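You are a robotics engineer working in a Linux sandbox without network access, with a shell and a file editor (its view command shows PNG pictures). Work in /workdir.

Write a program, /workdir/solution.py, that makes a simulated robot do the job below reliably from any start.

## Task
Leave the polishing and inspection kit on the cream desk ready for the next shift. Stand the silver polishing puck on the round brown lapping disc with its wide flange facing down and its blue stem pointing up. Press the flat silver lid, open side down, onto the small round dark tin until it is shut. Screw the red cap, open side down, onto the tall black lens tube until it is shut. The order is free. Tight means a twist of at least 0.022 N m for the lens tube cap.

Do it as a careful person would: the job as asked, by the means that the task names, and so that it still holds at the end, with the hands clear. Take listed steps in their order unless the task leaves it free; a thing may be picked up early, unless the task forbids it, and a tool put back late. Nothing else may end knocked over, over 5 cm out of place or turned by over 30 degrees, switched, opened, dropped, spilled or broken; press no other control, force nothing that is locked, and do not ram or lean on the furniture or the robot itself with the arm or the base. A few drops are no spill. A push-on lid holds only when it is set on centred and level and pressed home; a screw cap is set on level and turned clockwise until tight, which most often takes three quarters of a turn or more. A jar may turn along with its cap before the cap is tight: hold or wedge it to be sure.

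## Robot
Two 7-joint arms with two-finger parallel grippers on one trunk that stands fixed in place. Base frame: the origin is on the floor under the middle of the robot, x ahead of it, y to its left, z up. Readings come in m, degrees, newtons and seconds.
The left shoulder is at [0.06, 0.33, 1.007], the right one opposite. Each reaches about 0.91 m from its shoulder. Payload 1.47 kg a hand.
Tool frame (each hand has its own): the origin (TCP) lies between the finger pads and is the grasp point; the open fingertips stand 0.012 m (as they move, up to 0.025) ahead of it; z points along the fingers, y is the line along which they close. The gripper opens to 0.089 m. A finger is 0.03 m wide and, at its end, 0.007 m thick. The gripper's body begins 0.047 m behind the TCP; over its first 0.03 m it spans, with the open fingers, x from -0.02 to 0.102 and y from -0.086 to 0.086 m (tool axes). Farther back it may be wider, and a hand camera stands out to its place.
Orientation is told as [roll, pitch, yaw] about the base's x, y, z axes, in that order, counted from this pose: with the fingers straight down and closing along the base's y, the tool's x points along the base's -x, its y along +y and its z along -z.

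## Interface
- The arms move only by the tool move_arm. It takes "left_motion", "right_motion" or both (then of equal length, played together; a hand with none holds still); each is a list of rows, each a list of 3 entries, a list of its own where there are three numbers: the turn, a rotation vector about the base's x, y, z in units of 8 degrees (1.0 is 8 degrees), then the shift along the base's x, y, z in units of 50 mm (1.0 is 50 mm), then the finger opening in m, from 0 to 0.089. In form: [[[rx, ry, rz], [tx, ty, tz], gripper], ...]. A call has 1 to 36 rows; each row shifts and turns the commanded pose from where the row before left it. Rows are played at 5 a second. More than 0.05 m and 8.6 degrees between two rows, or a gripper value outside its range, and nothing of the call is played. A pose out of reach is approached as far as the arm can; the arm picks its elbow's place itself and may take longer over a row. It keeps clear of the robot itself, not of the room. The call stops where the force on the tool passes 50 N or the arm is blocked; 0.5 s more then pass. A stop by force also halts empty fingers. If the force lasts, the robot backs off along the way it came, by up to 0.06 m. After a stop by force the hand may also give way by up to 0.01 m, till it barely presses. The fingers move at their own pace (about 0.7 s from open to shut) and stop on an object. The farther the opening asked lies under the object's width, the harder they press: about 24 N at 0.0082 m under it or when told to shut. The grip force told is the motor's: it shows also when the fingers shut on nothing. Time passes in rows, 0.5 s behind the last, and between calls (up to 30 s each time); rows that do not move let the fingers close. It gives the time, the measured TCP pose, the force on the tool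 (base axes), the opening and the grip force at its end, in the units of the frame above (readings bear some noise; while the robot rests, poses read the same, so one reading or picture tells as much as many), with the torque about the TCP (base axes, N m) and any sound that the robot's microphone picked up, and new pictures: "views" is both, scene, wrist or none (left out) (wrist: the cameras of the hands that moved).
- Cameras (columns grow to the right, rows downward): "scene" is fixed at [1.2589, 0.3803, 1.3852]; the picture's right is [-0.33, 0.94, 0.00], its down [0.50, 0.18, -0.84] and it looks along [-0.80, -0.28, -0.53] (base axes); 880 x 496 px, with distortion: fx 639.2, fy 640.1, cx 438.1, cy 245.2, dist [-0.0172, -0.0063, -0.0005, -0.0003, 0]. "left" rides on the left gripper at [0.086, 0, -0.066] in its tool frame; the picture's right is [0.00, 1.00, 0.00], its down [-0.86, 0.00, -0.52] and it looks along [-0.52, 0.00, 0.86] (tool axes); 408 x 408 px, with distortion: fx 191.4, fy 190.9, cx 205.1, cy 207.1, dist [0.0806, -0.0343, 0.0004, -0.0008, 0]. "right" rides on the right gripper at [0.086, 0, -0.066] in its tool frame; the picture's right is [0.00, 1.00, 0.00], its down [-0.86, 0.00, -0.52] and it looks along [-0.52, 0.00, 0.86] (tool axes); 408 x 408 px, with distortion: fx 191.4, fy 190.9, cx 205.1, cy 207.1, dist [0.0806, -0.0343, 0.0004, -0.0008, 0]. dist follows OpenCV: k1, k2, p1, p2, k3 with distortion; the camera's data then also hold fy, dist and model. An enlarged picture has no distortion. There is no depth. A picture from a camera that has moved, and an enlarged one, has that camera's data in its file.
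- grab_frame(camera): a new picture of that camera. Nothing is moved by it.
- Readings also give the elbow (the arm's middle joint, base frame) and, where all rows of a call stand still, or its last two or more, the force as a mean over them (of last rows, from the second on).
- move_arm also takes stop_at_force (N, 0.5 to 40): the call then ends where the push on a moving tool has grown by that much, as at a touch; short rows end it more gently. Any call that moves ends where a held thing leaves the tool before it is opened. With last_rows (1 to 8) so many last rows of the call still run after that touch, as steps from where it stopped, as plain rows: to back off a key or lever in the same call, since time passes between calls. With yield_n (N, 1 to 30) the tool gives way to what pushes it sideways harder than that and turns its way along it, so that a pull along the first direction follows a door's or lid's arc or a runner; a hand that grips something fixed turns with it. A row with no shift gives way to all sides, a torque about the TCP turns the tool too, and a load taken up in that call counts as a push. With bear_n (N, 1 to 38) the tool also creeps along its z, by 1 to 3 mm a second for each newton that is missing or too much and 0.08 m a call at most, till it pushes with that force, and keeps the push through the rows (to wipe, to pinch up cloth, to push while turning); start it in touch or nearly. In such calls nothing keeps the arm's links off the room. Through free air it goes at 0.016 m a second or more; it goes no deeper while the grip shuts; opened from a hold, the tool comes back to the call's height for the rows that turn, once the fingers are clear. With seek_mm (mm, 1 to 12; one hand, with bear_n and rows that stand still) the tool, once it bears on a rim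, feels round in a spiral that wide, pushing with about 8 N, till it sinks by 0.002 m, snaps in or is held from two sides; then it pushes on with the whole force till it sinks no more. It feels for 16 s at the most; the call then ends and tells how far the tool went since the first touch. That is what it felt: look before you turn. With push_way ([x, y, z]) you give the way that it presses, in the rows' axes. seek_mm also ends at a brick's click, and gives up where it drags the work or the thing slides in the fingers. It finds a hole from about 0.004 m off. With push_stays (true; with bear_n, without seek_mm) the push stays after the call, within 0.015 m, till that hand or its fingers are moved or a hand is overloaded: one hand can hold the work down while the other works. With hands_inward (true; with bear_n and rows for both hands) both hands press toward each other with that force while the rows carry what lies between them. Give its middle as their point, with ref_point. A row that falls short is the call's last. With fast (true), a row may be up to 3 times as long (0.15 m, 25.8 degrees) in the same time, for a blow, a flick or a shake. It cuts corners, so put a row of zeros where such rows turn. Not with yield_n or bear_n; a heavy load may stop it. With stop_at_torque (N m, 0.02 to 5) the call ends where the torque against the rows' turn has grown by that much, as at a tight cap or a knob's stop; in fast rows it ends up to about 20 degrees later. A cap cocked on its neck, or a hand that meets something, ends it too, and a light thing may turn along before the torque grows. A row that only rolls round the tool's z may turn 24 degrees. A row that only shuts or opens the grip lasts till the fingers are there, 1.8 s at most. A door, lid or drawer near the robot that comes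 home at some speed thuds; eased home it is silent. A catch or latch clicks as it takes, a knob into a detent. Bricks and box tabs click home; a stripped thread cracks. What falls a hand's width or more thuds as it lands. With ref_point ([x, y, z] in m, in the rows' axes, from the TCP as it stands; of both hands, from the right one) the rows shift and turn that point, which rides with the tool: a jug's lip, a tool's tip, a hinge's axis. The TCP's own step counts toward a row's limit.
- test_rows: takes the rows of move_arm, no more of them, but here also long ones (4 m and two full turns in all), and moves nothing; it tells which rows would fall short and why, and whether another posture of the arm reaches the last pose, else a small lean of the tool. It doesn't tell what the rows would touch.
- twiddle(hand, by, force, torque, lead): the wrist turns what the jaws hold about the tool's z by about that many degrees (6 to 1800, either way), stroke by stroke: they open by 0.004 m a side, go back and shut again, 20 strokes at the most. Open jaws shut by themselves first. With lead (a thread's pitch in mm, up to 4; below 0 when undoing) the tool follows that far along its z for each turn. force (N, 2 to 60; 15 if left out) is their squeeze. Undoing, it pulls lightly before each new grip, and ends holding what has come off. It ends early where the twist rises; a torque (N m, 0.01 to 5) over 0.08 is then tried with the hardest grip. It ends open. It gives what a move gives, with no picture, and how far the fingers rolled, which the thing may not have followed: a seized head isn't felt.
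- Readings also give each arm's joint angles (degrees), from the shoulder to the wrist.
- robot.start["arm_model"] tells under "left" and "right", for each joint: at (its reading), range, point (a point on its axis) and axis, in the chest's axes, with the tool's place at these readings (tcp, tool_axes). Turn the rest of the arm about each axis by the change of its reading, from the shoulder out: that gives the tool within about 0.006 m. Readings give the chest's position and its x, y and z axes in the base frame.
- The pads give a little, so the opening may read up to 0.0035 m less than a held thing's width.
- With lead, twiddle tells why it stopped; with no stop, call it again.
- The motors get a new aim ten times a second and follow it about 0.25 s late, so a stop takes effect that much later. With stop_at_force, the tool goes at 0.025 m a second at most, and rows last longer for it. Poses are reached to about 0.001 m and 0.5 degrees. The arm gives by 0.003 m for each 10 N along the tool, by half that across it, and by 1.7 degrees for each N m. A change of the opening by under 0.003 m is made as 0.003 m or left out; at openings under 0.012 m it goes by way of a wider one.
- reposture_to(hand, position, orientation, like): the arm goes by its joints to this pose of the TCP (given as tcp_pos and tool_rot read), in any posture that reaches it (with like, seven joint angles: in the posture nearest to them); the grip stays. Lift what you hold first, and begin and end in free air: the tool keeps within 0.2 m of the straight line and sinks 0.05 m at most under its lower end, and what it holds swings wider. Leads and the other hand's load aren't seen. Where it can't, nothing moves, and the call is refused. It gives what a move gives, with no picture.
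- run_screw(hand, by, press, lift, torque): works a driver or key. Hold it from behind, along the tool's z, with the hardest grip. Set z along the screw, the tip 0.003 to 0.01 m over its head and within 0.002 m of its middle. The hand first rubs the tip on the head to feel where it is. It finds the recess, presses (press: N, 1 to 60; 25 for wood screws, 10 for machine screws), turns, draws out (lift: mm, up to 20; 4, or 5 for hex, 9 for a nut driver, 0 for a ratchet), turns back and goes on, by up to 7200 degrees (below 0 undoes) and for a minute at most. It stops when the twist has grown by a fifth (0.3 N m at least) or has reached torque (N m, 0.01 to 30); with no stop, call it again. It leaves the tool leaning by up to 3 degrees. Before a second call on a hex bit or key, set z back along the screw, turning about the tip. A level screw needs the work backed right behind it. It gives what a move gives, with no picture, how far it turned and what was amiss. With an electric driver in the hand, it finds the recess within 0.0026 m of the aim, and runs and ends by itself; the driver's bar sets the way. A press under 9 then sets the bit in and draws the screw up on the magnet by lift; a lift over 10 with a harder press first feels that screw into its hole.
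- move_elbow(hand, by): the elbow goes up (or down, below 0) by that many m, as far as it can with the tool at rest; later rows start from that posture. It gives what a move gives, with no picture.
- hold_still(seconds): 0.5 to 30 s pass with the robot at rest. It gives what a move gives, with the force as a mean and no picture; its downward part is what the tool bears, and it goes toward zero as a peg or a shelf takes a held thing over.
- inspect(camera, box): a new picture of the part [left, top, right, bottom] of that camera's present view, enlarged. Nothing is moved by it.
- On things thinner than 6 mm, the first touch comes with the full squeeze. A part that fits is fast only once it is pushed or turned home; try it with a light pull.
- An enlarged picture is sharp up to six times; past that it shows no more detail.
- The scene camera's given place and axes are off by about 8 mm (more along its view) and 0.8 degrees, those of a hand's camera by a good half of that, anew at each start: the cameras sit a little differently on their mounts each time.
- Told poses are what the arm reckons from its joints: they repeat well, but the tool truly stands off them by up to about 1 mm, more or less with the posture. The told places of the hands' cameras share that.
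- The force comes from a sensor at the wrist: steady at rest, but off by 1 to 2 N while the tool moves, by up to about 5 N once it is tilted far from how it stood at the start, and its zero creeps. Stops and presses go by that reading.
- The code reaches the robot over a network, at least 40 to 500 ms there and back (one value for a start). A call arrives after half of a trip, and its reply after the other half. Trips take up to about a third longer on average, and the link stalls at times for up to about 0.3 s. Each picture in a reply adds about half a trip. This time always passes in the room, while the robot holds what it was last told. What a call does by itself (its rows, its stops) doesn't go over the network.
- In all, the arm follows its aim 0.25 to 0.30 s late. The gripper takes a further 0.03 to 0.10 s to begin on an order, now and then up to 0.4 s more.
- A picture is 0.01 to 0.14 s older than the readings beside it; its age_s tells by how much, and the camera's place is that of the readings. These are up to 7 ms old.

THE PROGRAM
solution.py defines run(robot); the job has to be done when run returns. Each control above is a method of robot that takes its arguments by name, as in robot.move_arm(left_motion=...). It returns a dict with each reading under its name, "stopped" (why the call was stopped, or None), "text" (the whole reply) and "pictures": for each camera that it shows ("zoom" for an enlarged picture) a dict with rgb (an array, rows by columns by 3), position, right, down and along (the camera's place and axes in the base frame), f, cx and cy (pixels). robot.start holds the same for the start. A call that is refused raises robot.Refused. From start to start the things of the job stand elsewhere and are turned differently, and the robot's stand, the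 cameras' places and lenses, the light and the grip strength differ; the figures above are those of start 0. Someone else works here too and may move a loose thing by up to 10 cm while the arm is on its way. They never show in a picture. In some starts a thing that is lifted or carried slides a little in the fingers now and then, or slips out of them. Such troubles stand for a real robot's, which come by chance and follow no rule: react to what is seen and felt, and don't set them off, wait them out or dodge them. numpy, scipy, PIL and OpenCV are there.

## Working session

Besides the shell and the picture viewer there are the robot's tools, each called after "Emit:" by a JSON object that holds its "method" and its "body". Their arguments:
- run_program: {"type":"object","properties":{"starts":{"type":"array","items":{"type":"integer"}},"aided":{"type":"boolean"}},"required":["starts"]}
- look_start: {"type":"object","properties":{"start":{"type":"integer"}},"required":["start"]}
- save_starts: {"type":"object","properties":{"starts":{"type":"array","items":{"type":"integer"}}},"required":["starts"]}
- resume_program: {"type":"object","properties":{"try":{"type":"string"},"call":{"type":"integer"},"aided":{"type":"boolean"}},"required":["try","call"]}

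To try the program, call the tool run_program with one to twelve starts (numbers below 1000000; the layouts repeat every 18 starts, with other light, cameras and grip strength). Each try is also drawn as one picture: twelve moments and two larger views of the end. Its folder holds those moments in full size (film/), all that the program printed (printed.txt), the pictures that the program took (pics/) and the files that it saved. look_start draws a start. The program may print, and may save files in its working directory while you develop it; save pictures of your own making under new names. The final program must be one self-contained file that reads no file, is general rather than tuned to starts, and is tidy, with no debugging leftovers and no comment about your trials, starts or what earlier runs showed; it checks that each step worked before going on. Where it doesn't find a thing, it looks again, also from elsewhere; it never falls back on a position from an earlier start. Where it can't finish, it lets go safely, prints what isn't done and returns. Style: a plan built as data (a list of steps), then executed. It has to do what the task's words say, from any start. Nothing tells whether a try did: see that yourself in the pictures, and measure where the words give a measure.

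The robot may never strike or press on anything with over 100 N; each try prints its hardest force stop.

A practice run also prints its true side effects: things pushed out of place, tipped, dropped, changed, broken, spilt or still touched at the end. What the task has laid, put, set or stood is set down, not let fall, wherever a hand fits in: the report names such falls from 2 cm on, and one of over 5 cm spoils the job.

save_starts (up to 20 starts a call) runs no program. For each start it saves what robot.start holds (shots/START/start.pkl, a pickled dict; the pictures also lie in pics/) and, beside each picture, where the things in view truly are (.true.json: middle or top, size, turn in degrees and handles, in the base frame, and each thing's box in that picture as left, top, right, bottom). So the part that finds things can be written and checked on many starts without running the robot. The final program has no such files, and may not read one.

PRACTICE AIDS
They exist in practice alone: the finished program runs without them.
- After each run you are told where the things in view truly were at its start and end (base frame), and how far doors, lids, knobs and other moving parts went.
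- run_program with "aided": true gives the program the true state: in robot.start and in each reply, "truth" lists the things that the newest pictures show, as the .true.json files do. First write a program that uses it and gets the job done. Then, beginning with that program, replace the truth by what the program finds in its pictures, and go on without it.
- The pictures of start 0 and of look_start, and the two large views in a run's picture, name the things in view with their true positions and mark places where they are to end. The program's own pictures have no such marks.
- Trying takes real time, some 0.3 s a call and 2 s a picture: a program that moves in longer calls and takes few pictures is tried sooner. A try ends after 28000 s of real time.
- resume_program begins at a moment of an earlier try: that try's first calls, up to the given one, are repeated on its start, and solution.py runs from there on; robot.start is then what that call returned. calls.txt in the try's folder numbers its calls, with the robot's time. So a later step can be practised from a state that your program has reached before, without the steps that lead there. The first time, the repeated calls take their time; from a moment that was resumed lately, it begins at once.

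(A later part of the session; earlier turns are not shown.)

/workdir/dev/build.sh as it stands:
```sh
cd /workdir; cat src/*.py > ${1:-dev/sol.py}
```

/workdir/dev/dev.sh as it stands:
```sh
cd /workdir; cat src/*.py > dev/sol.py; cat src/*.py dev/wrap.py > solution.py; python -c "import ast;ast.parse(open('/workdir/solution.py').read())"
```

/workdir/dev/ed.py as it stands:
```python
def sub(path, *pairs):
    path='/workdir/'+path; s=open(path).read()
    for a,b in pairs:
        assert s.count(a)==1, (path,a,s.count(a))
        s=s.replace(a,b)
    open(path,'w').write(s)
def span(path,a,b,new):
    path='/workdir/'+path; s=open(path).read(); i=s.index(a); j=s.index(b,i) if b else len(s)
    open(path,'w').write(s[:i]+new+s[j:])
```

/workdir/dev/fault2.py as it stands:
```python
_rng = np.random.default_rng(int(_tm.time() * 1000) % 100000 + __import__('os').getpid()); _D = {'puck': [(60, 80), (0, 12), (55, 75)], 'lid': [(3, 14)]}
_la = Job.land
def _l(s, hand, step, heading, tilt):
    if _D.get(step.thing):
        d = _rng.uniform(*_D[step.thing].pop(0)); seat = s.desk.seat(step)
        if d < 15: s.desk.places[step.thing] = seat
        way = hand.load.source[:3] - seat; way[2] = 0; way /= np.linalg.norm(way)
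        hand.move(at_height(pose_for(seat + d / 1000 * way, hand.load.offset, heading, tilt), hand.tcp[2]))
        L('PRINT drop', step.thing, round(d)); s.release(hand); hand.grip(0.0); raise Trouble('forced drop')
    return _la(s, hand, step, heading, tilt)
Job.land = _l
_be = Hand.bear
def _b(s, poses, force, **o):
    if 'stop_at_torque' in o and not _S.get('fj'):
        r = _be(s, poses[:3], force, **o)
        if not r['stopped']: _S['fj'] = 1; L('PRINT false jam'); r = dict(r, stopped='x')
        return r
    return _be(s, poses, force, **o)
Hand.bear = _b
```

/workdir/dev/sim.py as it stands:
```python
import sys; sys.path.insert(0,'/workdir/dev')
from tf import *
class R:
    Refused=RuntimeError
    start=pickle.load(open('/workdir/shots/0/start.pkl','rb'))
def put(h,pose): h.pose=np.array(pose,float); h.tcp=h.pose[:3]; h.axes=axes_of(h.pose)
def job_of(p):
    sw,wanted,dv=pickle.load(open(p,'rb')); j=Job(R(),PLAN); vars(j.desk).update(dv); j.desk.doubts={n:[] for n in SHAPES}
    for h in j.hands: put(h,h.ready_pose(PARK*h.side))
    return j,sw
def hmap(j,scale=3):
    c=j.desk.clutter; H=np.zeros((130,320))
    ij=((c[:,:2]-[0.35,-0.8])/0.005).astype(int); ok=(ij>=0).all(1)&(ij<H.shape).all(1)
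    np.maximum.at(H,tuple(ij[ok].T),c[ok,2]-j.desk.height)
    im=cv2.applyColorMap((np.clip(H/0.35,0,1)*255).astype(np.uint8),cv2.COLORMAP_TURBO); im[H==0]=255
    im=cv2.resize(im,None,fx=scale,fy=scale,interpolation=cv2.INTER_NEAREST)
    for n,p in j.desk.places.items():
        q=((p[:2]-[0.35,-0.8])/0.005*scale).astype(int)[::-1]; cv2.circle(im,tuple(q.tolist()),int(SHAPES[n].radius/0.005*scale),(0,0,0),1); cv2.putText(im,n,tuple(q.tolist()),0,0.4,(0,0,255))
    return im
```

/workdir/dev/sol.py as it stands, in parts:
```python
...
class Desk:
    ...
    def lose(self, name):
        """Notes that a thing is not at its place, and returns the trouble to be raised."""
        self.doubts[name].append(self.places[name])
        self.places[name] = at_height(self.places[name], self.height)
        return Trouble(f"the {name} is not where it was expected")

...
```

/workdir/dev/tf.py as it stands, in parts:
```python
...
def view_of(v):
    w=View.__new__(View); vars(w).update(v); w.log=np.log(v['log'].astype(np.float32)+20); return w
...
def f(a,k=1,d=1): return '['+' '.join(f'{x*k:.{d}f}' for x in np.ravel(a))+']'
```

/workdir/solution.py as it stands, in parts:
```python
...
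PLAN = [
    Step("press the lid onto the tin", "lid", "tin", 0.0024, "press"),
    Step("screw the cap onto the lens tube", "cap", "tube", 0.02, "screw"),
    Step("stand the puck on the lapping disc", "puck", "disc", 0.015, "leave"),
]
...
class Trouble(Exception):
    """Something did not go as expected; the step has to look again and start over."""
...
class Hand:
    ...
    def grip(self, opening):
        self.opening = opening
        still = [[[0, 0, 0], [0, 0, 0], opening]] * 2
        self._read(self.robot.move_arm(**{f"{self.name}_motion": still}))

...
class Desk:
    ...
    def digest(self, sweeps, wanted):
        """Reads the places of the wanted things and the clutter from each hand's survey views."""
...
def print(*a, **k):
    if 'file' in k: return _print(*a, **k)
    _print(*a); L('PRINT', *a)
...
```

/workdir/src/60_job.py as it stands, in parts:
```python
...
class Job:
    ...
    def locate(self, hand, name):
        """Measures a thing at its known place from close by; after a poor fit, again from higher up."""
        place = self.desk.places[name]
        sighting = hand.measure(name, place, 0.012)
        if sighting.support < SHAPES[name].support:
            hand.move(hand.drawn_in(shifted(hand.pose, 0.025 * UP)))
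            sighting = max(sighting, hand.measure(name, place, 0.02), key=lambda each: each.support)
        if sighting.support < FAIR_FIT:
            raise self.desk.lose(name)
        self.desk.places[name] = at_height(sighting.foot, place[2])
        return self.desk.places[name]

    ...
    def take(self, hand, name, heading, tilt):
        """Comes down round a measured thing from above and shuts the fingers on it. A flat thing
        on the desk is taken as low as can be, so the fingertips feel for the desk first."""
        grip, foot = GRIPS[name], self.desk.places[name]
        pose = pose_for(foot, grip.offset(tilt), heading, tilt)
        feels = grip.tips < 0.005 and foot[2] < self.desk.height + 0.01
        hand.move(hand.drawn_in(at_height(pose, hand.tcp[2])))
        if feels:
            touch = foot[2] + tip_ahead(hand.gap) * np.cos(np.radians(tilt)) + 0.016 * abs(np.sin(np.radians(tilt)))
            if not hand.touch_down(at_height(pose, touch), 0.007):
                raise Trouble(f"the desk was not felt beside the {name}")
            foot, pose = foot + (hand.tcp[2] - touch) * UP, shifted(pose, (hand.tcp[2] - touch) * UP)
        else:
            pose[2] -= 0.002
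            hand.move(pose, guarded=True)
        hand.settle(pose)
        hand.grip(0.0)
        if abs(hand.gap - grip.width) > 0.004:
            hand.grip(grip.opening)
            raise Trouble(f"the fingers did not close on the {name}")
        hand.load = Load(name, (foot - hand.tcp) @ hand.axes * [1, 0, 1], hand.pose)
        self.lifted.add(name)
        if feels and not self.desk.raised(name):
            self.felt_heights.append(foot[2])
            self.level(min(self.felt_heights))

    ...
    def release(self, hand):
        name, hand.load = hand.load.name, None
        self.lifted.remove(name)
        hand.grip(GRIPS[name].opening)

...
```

```bash
cd /workdir && python - <<'E'
import sys; sys.path.insert(0,'dev')
from ed import sub, span
sub('src/60_job.py',
('raise Trouble(f"the desk was not felt beside the {name}")','raise self.desk.lose(name)'),
('raise Trouble(f"the fingers did not close on the {name}")','raise self.desk.lose(name)'))
sub('dev/fault2.py',("s.release(hand); hand.grip(0.0);","hand.load = None; hand.grip(0.06); hand.grip(0.0);"),("[(60, 80), (0, 12), (55, 75)]","[(60, 80), (0, 12)]"),("(3, 14)","(5, 13)"))
E
sh dev/build.sh; cat > dev/t9.py <<'E'
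import sys; sys.path.insert(0,'/workdir/dev')
from sim import *
for r,k in [('029_start81',-1),('029_start83',-1),('028_start72',3),('029_start74',2),('024_start66',1)]:
    fs=sorted(glob.glob(f'/workdir/runs/{r}/digest*.pkl'),key=lambda s:int(s.split('digest')[1][:-4]))
    j,sw=job_of(fs[k]); sw=[[view_of(v) for v in vs] for vs in sw]; j.desk.places={}
    t=time.time(); j.desk.digest(sw,PLAN)
    print(r,fs[k][-6:],f'{time.time()-t:.0f}s',' '.join(n+f(p,1000,0) for n,p in j.desk.places.items()))
E
python dev/t9.py; sh dev/dev.sh; cat dev/fault2.py >> solution.py
```

```text
029_start81 18.pkl 21s tin[590 120 751] lid[590 120 768] cap[662 -199 751] tube[626 -126 751] disc[546 272 751]
029_start83 18.pkl 22s tin[593 54 750] lid[593 54 767] tube[518 -161 750] cap[518 -161 852] disc[786 179 750]
028_start72 t4.pkl 20s lid[664 69 750] tin[614 169 750] cap[681 -632 750] tube[592 -337 750] disc[557 166 750] puck[626 172 754]
029_start74 t3.pkl 20s tin[661 -111 750] lid[661 -111 767] cap[690 -401 750] tube[597 -379 750] puck[848 -42 750] disc[704 94 750]
024_start66 t2.pkl 19s lid[582 -90 752] tin[660 -234 752] cap[573 -270 752] tube[555 -168 752] puck[695 182 752] disc[568 107 752]
```

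Emit:
{"method": "run_program", "body": {"starts": [74,81,83,86], "aided": true}}

```text
start 74: the program crashed; ended at 52 s after 44 calls; force stops 0; side effects: none; picture: runs/030_start74/film.png
truly, at the start (base frame, m): polishing puck middle [0.849, -0.042, 0.771], turned -38.0 degrees; lapping disc middle [0.702, 0.092, 0.752], turned 6.0 degrees; gel tin middle [0.652, -0.096, 0.758], turned 34.0 degrees; extra long lens tube middle [0.598, -0.381, 0.8], turned 85.0 degrees; lens tube cap middle [0.691, -0.4, 0.756], turned -90.0 degrees; gel tin lid middle [0.701, -0.22, 0.752], turned -90.0 degrees; lens case middle [0.776, -0.491, 0.761], turned -90.0 degrees; spare lamp supply current dial middle [0.494, 0.813, 0.848], turned to 0.0 degrees (shut 0.0, open 180.0); mounted lens middle [0.65, 0.453, 0.756], turned -90.0 degrees; spare amplifier middle [0.67, 0.84, 1.03], turned -108.0 degrees; stereo microscope power button middle [0.683, 0.383, 0.778], slid to -0.0 (shut 0.0, open 0.002); parts box middle [0.793, -0.612, 0.8], turned -96.0 degrees; microscope head middle [0.812, 0.313, 1.02], slid to 0.0238 (shut 0.0, open 0.024); microscope zoom knob middle [0.836, 0.36, 1.01], turned to 0.0 degrees (shut 0.0, open 120.0)
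truly, at the end (base frame, m): polishing puck middle [0.849, -0.042, 0.771], turned -38.0 degrees; lapping disc middle [0.702, 0.092, 0.752], turned 6.0 degrees; gel tin middle [0.652, -0.096, 0.758], turned 34.0 degrees; extra long lens tube middle [0.598, -0.381, 0.8], turned 85.0 degrees; spare lamp supply current dial middle [0.494, 0.813, 0.848], turned to 0.0 degrees (shut 0.0, open 180.0); mounted lens middle [0.65, 0.453, 0.756], turned -90.0 degrees; lens tube cap middle [0.691, -0.4, 0.756], turned -90.0 degrees; spare amplifier middle [0.67, 0.84, 1.03], turned -108.0 degrees; microscope head middle [0.812, 0.313, 1.02], slid to 0.0238 (shut 0.0, open 0.024)
truly, parts that move: spare lamp supply current dial turns from 0 (shut) to 180 (open) degrees: 0 at the start, 0 to 0 on the way, 0 at the end; stereo microscope power button slides from 0 (shut) to 2 (open) mm: -0 at the start, -0 to -0 on the way, -0 at the end; microscope head slides from 0 (shut) to 24 (open) mm: 23.8 at the start, 23.8 to 23.8 on the way, 23.8 at the end; microscope zoom knob turns from 0 (shut) to 120 (open) degrees: 0 at the start, 0 to 0 on the way, 0 at the end
Traceback (most recent call last):
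  File "solution.py", line 1212, in run
    t = _tm.time(); _run(_Robot(robot)); L('real', round(_tm.time() - t), 'cpu', round(_tm.process_time()))
                    ~~~~^^^^^^^^^^^^^^^
  File "solution.py", line 1134, in run
    Job(robot, PLAN).run()
    ~~~~~~~~~~~~~~~~~~~~^^
  File "solution.py", line 844, in run
    self.perform(step)
    ~~~~~~~~~~~~^^^^^^
  File "solution.py", line 858, in perform
    self.survey()
    ~~~~~~~~~~~^^
  File "solution.py", line 924, in survey
    self.desk.digest([self.sweep(hand) for hand in self.hands], wanted)
    ~~~~~~~~~~~~~~~~^^^^^^^^^^^^^^^^^^^^^^^^^^^^^^^^^^^^^^^^^^^^^^^^^^^
  File "solution.py", line 1188, in _dg
    _pk.dump(([[dict(vars(v), log=(np.exp(v.log) - 20).round().astype(np.uint8)) for v in vs] for vs in sweeps], wanted, vars(s)), open(f"digest{_S['digests']}.pkl", 'wb'))
    ~~~~~~~~^^^^^^^^^^^^^^^^^^^^^^^^^^^^^^^^^^^^^^^^^^^^^^^^^^^^^^^^^^^^^^^^^^^^^^^^^^^^^^^^^^^^^^^^^^^^^^^^^^^^^^^^^^^^^^^^^^^^^^^^^^^^^^^^^^^^^^^^^^^^^^^^^^^^^^^^^^^^^^^^
_pickle.PicklingError: Can't pickle <class '<run_path>.Step'>: import of module '<run_path>' failed

start 81: the program crashed; ended at 58 s after 44 calls; force stops 0; side effects: none; picture: runs/030_start81/film.png
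truly, at the start (base frame, m): polishing puck middle [0.618, 0.178, 0.771], turned -87.0 degrees; lapping disc middle [0.547, 0.27, 0.752], turned -84.0 degrees; gel tin middle [0.583, 0.118, 0.758], turned 99.0 degrees; extra long lens tube middle [0.63, -0.147, 0.8], turned -19.0 degrees; gel tin lid middle [0.58, -0.133, 0.752], turned -90.0 degrees; lens tube cap middle [0.57, -0.313, 0.756], turned -90.0 degrees; lens case middle [0.655, -0.403, 0.761], turned -90.0 degrees; parts box middle [0.76, -0.113, 0.775], turned -90.0 degrees
truly, at the end (base frame, m): polishing puck middle [0.618, 0.178, 0.771], turned -87.0 degrees; lapping disc middle [0.547, 0.27, 0.752], turned -84.0 degrees; gel tin middle [0.583, 0.118, 0.758], turned 99.0 degrees; extra long lens tube middle [0.63, -0.147, 0.8], turned -19.0 degrees; mounted lens middle [0.6, 0.503, 0.756], turned -90.0 degrees; microscope head middle [0.762, 0.363, 1.02], slid to 0.0238 (shut 0.0, open 0.024); parts box middle [0.672, -0.524, 0.8], turned -96.0 degrees; microscope zoom knob middle [0.786, 0.41, 1.01], turned to 0.0 degrees (shut 0.0, open 120.0); lens tube cap middle [0.57, -0.313, 0.756], turned -90.0 degrees; lens case middle [0.655, -0.403, 0.761], turned -90.0 degrees
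truly, parts that move: microscope head slides from 0 (shut) to 24 (open) mm: 23.8 at the start, 23.8 to 23.8 on the way, 23.8 at the end; stereo microscope power button slides from 0 (shut) to 2 (open) mm: -0 at the start, -0 to -0 on the way, -0 at the end; microscope zoom knob turns from 0 (shut) to 120 (open) degrees: 0 at the start, 0 to 0 on the way, 0 at the end
Traceback (most recent call last):
  File "solution.py", line 1212, in run
    t = _tm.time(); _run(_Robot(robot)); L('real', round(_tm.time() - t), 'cpu', round(_tm.process_time()))
                    ~~~~^^^^^^^^^^^^^^^
  File "solution.py", line 1134, in run
    Job(robot, PLAN).run()
    ~~~~~~~~~~~~~~~~~~~~^^
  File "solution.py", line 844, in run
    self.perform(step)
    ~~~~~~~~~~~~^^^^^^
  File "solution.py", line 858, in perform
    self.survey()
    ~~~~~~~~~~~^^
  File "solution.py", line 924, in survey
    self.desk.digest([self.sweep(hand) for hand in self.hands], wanted)
    ~~~~~~~~~~~~~~~~^^^^^^^^^^^^^^^^^^^^^^^^^^^^^^^^^^^^^^^^^^^^^^^^^^^
  File "solution.py", line 1188, in _dg
    _pk.dump(([[dict(vars(v), log=(np.exp(v.log) - 20).round().astype(np.uint8)) for v in vs] for vs in sweeps], wanted, vars(s)), open(f"digest{_S['digests']}.pkl", 'wb'))
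    ~~~~~~~~^^^^^^^^^^^^^^^^^^^^^^^^^^^^^^^^^^^^^^^^^^^^^^^^^^^^^^^^^^^^^^^^^^^^^^^^^^^^^^^^^^^^^^^^^^^^^^^^^^^^^^^^^^^^^^^^^^^^^^^^^^^^^^^^^^^^^^^^^^^^^^^^^^^^^^^^^^^^^^^^
_pickle.PicklingError: Can't pickle <class '<run_path>.Step'>: import of module '<run_path>' failed

start 83: the program crashed; ended at 56 s after 44 calls; force stops 0; side effects: none; picture: runs/030_start83/film.png
truly, at the start (base frame, m): polishing puck middle [0.653, 0.17, 0.771], turned -6.0 degrees; lapping disc middle [0.788, 0.181, 0.752], turned 12.0 degrees; gel tin middle [0.6, 0.001, 0.758], turned -29.0 degrees; extra long lens tube middle [0.52, -0.156, 0.8], turned -99.0 degrees; spare lamp supply current dial middle [0.444, 0.863, 0.848], turned to 0.0 degrees (shut 0.0, open 180.0); mounted lens middle [0.6, 0.503, 0.756], turned -90.0 degrees; lens tube cap middle [0.626, -0.35, 0.756], turned -90.0 degrees; spare amplifier middle [0.62, 0.89, 1.03], turned -108.0 degrees; gel tin lid middle [0.636, -0.17, 0.752], turned -90.0 degrees; stereo microscope power button middle [0.633, 0.433, 0.778], slid to -0.0 (shut 0.0, open 0.002); microscope head middle [0.762, 0.363, 1.02], slid to 0.0238 (shut 0.0, open 0.024); microscope zoom knob middle [0.786, 0.41, 1.01], turned to 0.0 degrees (shut 0.0, open 120.0)
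truly, at the end (base frame, m): polishing puck middle [0.653, 0.17, 0.771], turned -6.0 degrees; lapping disc middle [0.788, 0.181, 0.752], turned 12.0 degrees; gel tin middle [0.6, 0.001, 0.758], turned -29.0 degrees; extra long lens tube middle [0.52, -0.156, 0.8], turned -99.0 degrees; mounted lens middle [0.6, 0.503, 0.756], turned -90.0 degrees; microscope head middle [0.762, 0.363, 1.02], slid to 0.0238 (shut 0.0, open 0.024); microscope zoom knob middle [0.786, 0.41, 1.01], turned to 0.0 degrees (shut 0.0, open 120.0); lens tube cap middle [0.626, -0.35, 0.756], turned -90.0 degrees; parts box middle [0.728, -0.562, 0.8], turned -96.0 degrees; lens case middle [0.711, -0.441, 0.761], turned -90.0 degrees
truly, parts that move: spare lamp supply current dial turns from 0 (shut) to 180 (open) degrees: 0 at the start, 0 to 0 on the way, 0 at the end; stereo microscope power button slides from 0 (shut) to 2 (open) mm: -0 at the start, -0 to -0 on the way, -0 at the end; microscope head slides from 0 (shut) to 24 (open) mm: 23.8 at the start, 23.8 to 23.8 on the way, 23.8 at the end; microscope zoom knob turns from 0 (shut) to 120 (open) degrees: 0 at the start, 0 to 0 on the way, 0 at the end
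Traceback (most recent call last):
  File "solution.py", line 1212, in run
    t = _tm.time(); _run(_Robot(robot)); L('real', round(_tm.time() - t), 'cpu', round(_tm.process_time()))
                    ~~~~^^^^^^^^^^^^^^^
  File "solution.py", line 1134, in run
    Job(robot, PLAN).run()
    ~~~~~~~~~~~~~~~~~~~~^^
  File "solution.py", line 844, in run
    self.perform(step)
    ~~~~~~~~~~~~^^^^^^
  File "solution.py", line 858, in perform
    self.survey()
    ~~~~~~~~~~~^^
  File "solution.py", line 924, in survey
    self.desk.digest([self.sweep(hand) for hand in self.hands], wanted)
    ~~~~~~~~~~~~~~~~^^^^^^^^^^^^^^^^^^^^^^^^^^^^^^^^^^^^^^^^^^^^^^^^^^^
  File "solution.py", line 1188, in _dg
    _pk.dump(([[dict(vars(v), log=(np.exp(v.log) - 20).round().astype(np.uint8)) for v in vs] for vs in sweeps], wanted, vars(s)), open(f"digest{_S['digests']}.pkl", 'wb'))
    ~~~~~~~~^^^^^^^^^^^^^^^^^^^^^^^^^^^^^^^^^^^^^^^^^^^^^^^^^^^^^^^^^^^^^^^^^^^^^^^^^^^^^^^^^^^^^^^^^^^^^^^^^^^^^^^^^^^^^^^^^^^^^^^^^^^^^^^^^^^^^^^^^^^^^^^^^^^^^^^^^^^^^^^^
_pickle.PicklingError: Can't pickle <class '<run_path>.Step'>: import of module '<run_path>' failed

start 86: the program crashed; ended at 50 s after 44 calls; force stops 0; side effects: none; picture: runs/030_start86/film.png
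truly, at the start (base frame, m): polishing puck middle [0.586, 0.3, 0.771], turned -7.0 degrees; lapping disc middle [0.675, 0.165, 0.752], turned 123.0 degrees; gel tin middle [0.545, 0.062, 0.758], turned -105.0 degrees; extra long lens tube middle [0.729, -0.329, 0.8], turned -145.0 degrees; spare lamp supply current dial middle [0.444, 0.863, 0.848], turned to 0.0 degrees (shut 0.0, open 180.0); spare amplifier middle [0.62, 0.89, 1.03], turned -108.0 degrees; lens tube cap middle [0.57, -0.239, 0.756], turned -90.0 degrees; mounted lens middle [0.6, 0.503, 0.756], turned -90.0 degrees; spare lamp supply middle [0.62, 0.89, 0.85], turned -108.0 degrees; gel tin lid middle [0.58, -0.059, 0.752], turned -90.0 degrees; stereo microscope power button middle [0.633, 0.433, 0.778], slid to -0.0 (shut 0.0, open 0.002); lens case middle [0.655, -0.33, 0.761], turned -90.0 degrees; microscope zoom knob middle [0.786, 0.41, 1.01], turned to 0.0 degrees (shut 0.0, open 120.0); microscope head middle [0.762, 0.363, 1.02], slid to 0.0238 (shut 0.0, open 0.024); parts box middle [0.672, -0.451, 0.8], turned -96.0 degrees
truly, at the end (base frame, m): polishing puck middle [0.586, 0.3, 0.771], turned -7.0 degrees; lapping disc middle [0.675, 0.165, 0.752], turned 123.0 degrees; gel tin middle [0.545, 0.062, 0.758], turned -105.0 degrees; extra long lens tube middle [0.729, -0.329, 0.8], turned -145.0 degrees; mounted lens middle [0.6, 0.503, 0.756], turned -90.0 degrees; microscope head middle [0.762, 0.363, 1.02], slid to 0.0238 (shut 0.0, open 0.024); parts box middle [0.672, -0.451, 0.8], turned -96.0 degrees; microscope zoom knob middle [0.786, 0.41, 1.01], turned to 0.0 degrees (shut 0.0, open 120.0); lens case middle [0.655, -0.33, 0.761], turned -90.0 degrees; lens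 tube cap middle [0.57, -0.239, 0.756], turned -90.0 degrees
truly, parts that move: spare lamp supply current dial turns from 0 (shut) to 180 (open) degrees: 0 at the start, 0 to 0 on the way, 0 at the end; stereo microscope power button slides from 0 (shut) to 2 (open) mm: -0 at the start, -0 to -0 on the way, -0 at the end; microscope zoom knob turns from 0 (shut) to 120 (open) degrees: 0 at the start, 0 to 0 on the way, 0 at the end; microscope head slides from 0 (shut) to 24 (open) mm: 23.8 at the start, 23.8 to 23.8 on the way, 23.8 at the end
Traceback (most recent call last):
  File "solution.py", line 1212, in run
    t = _tm.time(); _run(_Robot(robot)); L('real', round(_tm.time() - t), 'cpu', round(_tm.process_time()))
                    ~~~~^^^^^^^^^^^^^^^
  File "solution.py", line 1134, in run
    Job(robot, PLAN).run()
    ~~~~~~~~~~~~~~~~~~~~^^
  File "solution.py", line 844, in run
    self.perform(step)
    ~~~~~~~~~~~~^^^^^^
  File "solution.py", line 858, in perform
    self.survey()
    ~~~~~~~~~~~^^
  File "solution.py", line 924, in survey
    self.desk.digest([self.sweep(hand) for hand in self.hands], wanted)
    ~~~~~~~~~~~~~~~~^^^^^^^^^^^^^^^^^^^^^^^^^^^^^^^^^^^^^^^^^^^^^^^^^^^
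  File "solution.py", line 1188, in _dg
    _pk.dump(([[dict(vars(v), log=(np.exp(v.log) - 20).round().astype(np.uint8)) for v in vs] for vs in sweeps], wanted, vars(s)), open(f"digest{_S['digests']}.pkl", 'wb'))
    ~~~~~~~~^^^^^^^^^^^^^^^^^^^^^^^^^^^^^^^^^^^^^^^^^^^^^^^^^^^^^^^^^^^^^^^^^^^^^^^^^^^^^^^^^^^^^^^^^^^^^^^^^^^^^^^^^^^^^^^^^^^^^^^^^^^^^^^^^^^^^^^^^^^^^^^^^^^^^^^^^^^^^^^^
_pickle.PicklingError: Can't pickle <class '<run_path>.Step'>: import of module '<run_path>' failed
```

```bash
cd /workdir; cat dev/wrap.py; cat dev/dev.sh; cat dev/fault2.py
```

```text
# ======== development wrapper ========
import pickle as _pk, time as _tm, sys as _sys, traceback as _tb
_log = open("log.txt", "w")
_N = {'puck':'polishing puck','disc':'lapping disc','tin':'gel tin','lid':'gel tin lid','tube':'extra long lens tube','cap':'lens tube cap'}
_HANDS = []; _T = {}; _S = {'n': 0, 'clock': 0, 'fits': 0, 'digests': 0}
def _f(a, k=1, d=1): return '[' + ' '.join(f'{x*k:.{d}f}' for x in np.ravel(a)) + ']'
def L(*a): print(*a, file=_log, flush=True)
_print = print
class _Robot:
    def __init__(s, r):
        s.r = r; s.start = r.start; s.Refused = r.Refused; s.note(r.start)
        if not {'left', 'right'} <= set(r.start.get('pictures') or {}):
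            s.start = dict(r.hold_still(seconds=0.5), pictures={c: r.grab_frame(camera=c)['pictures'][c] for c in ('left', 'right')})
    def note(s, o):
        for t in o.get('truth') or []:
            if t['name'] not in _N.values() or 'centre' not in t: continue
            old = _T.get(t['name']); _T[t['name']] = t; n = [k for k in _N if _N[k] == t['name']][0]
            h = next((h for h in _HANDS if h.load and h.load.name == n), None)
            if h and h.name + '_tool_rot' not in o: continue
            if h:
                ax = tool_axes(*o[h.name + '_tool_rot']); d = np.array(t['centre']) - o[h.name + '_tcp_pos'] - ax @ h.load.offset - SHAPES[n].height / 2 * UP
                yaw = o[h.name + '_tool_rot'][2] + 180; d = np.array([d @ heading_way(yaw), d @ heading_way(yaw + 90), d[2], t['tilt'] / 2000])
                if _S.get('load') is not h.load or abs(d - _S['d']).max() > 0.0017: L('   HELD', n, _f(d[:3], 1000), 'tilt', t['tilt']); _S['d'] = d; _S['load'] = h.load
            elif old and (np.linalg.norm(np.subtract(old['centre'], t['centre'])) > 0.004 or abs(old['tilt'] - t['tilt']) > 2): L('   TRUTH', n, old['centre'], t['centre'], 'tilt', t['tilt'])
    def __getattr__(s, k):
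        def call(**kw):
            o = getattr(s.r, k)(**kw); _S['n'] += 1; s.note(o)
            if k in ('move_arm', 'reposture_to', 'hold_still'):
                h = kw.get('hand') or ('left' if 'left_motion' in kw else 'right')
                fr = _sys._getframe(1); names = []
                while fr and len(names) < 4:
                    if fr.f_code.co_name not in ('play', '<listcomp>', 'call', 'w'): names.append(fr.f_code.co_name)
                    fr = fr.f_back
                opt = {a: b for a, b in kw.items() if a.startswith(('stop', 'bear'))}
                L(_S['n'], f"{o['clock']:.0f}s", h[0], '<'.join(names[:3]), len(kw.get(h + '_motion', [])), *opt.values(), _f(o[h+'_tcp_pos'], 1000), _f(o[h+'_tool_rot']), 'F', _f(o[h+'_ft_force']), 'Tz', o[h+'_wrist_torque'][2], 'g', round(o[h+'_finger_gap']*1000, 1), *([o[h+'_grip_force']] if names[0] == 'grip' else []), 'j3/7', *[round(o[h+'_joint angles'][i]) for i in (2, 6)], __import__('re').sub(r'stopped in | \(\w+ hand\)|the |on the tool |by as much.*|\(the readings.*|; .*', '', o['stopped'] or '')[:70], *[l[:160] for l in o['text'].split('\n') if l and not l.startswith(('left', 'right', 'chest', 'clock', 'stop', 'truth', 'pic'))])
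            return o
        return call
_fit = fit_shape
def fit_shape(view, shape, guess, *a):
    r = _fit(view, shape, guess, *a); name = [n for n in SHAPES if SHAPES[n] is shape][0]; _S['fits'] += 1
    t = _T.get(_N[name])
    L('   FIT', _S['fits'], name, _f(r.foot, 1000, 2), 'd', _f(r.foot - guess[:3], 1000, 1), f'sup {r.support:.2f}', *(['true', t['centre'][:2], t['foot_top_z'][0], t['tilt']] if t else []))
    im = (np.exp(view.log) - 20).clip(0, 255); im[~view.free] = im[~view.free] * 0.7 + [0, 0, 60]; im = im.clip(0, 255).astype(np.uint8)
    for p in view.project(r.foot + visible_edges(shape, view.origin - r.foot)[0]): cv2.circle(im, tuple(p.round().astype(int).tolist()), 1, (0, 255, 0), -1)
    cv2.imwrite(f"fit{_S['fits']:02d}_{name}.jpg", im[..., ::-1])
    _pk.dump((dict(vars(view), log=(np.exp(view.log) - 20).round().astype(np.uint8)), name, guess, a), open(f"fit{_S['fits']:02d}.pkl", 'wb'))
    return r
_digest = Desk.digest
def _dg(s, sweeps, wanted):
    t = _tm.process_time(); _digest(s, sweeps, wanted); _S['digests'] += 1
    L('   DIGEST', f'{_tm.process_time()-t:.0f}s desk {s.height:.4f}', len(s.clutter), {n: _f(p[:2], 1000, 0) + (' e' + _f(p[:2] - _T[_N[n]]['centre'][:2], 1000, 0) if _N[n] in _T else '') for n, p in s.places.items()})
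    _pk.dump(([[dict(vars(v), log=(np.exp(v.log) - 20).round().astype(np.uint8)) for v in vs] for vs in sweeps], wanted, vars(s)), open(f"digest{_S['digests']}.pkl", 'wb'))
Desk.digest = _dg
_hi = Hand.__init__
def _h(s, *a): _hi(s, *a); _HANDS.append(s)
Hand.__init__ = _h
_cal = Hand.fit_mount
def _cl(s, desk=None):
    r = _cal(s, desk); L('   MOUNT' if desk is None else '   REMOUNT', s.name, _f(s.mount[:3], 1000), _f(s.mount[3:], 1, 2), f'z{r*1000:.1f}'); return r
Hand.fit_mount = _cl
_cg = Job.choose_grip
def _c(s, step):
    t = _tm.process_time(); h, p = _cg(s, step)
    L('   GRIP', step.thing, h.name, _f(p[3:]), f'bearing {h.bearing(p):.0f} room', round(1000 * clearance(s.desk.obstacles(step.thing), h, p, GRIPS[step.thing].opening), 1), f'{_tm.process_time()-t:.1f}s'); return h, p
Job.choose_grip = _c
_rt = route
def route(obstacles, hand, goal, lowest, front):
    t = _tm.process_time(); w = _rt(obstacles, hand, goal, lowest, front)
    if w[0][2] > lowest + 0.001 or len(w) > 3: L('   ROUTE', hand.load and hand.load.name, f'+{1000*(w[0][2]-lowest):.0f}', ['', 'via', 'detour'][len(w) - 3], f'({_tm.process_time()-t:.0f})')
    return w
def print(*a, **k):
    if 'file' in k: return _print(*a, **k)
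    _print(*a); L('PRINT', *a)
_run = run
def run(robot):
    t = _tm.time(); _run(_Robot(robot)); L('real', round(_tm.time() - t), 'cpu', round(_tm.process_time()))
cd /workdir; cat src/*.py > dev/sol.py; cat src/*.py dev/wrap.py > solution.py; python -c "import ast;ast.parse(open('/workdir/solution.py').read())"
_rng = np.random.default_rng(int(_tm.time() * 1000) % 100000 + __import__('os').getpid()); _D = {'puck': [(60, 80), (0, 12)], 'lid': [(5, 13)]}
_la = Job.land
def _l(s, hand, step, heading, tilt):
    if _D.get(step.thing):
        d = _rng.uniform(*_D[step.thing].pop(0)); seat = s.desk.seat(step)
        if d < 15: s.desk.places[step.thing] = seat
        way = hand.load.source[:3] - seat; way[2] = 0; way /= np.linalg.norm(way)
        hand.move(at_height(pose_for(seat + d / 1000 * way, hand.load.offset, heading, tilt), hand.tcp[2]))
        L('PRINT drop', step.thing, round(d)); hand.load = None; hand.grip(0.06); hand.grip(0.0); raise Trouble('forced drop')
    return _la(s, hand, step, heading, tilt)
Job.land = _l
_be = Hand.bear
def _b(s, poses, force, **o):
    if 'stop_at_torque' in o and not _S.get('fj'):
        r = _be(s, poses[:3], force, **o)
        if not r['stopped']: _S['fj'] = 1; L('PRINT false jam'); r = dict(r, stopped='x')
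        return r
    return _be(s, poses, force, **o)
Hand.bear = _b
```

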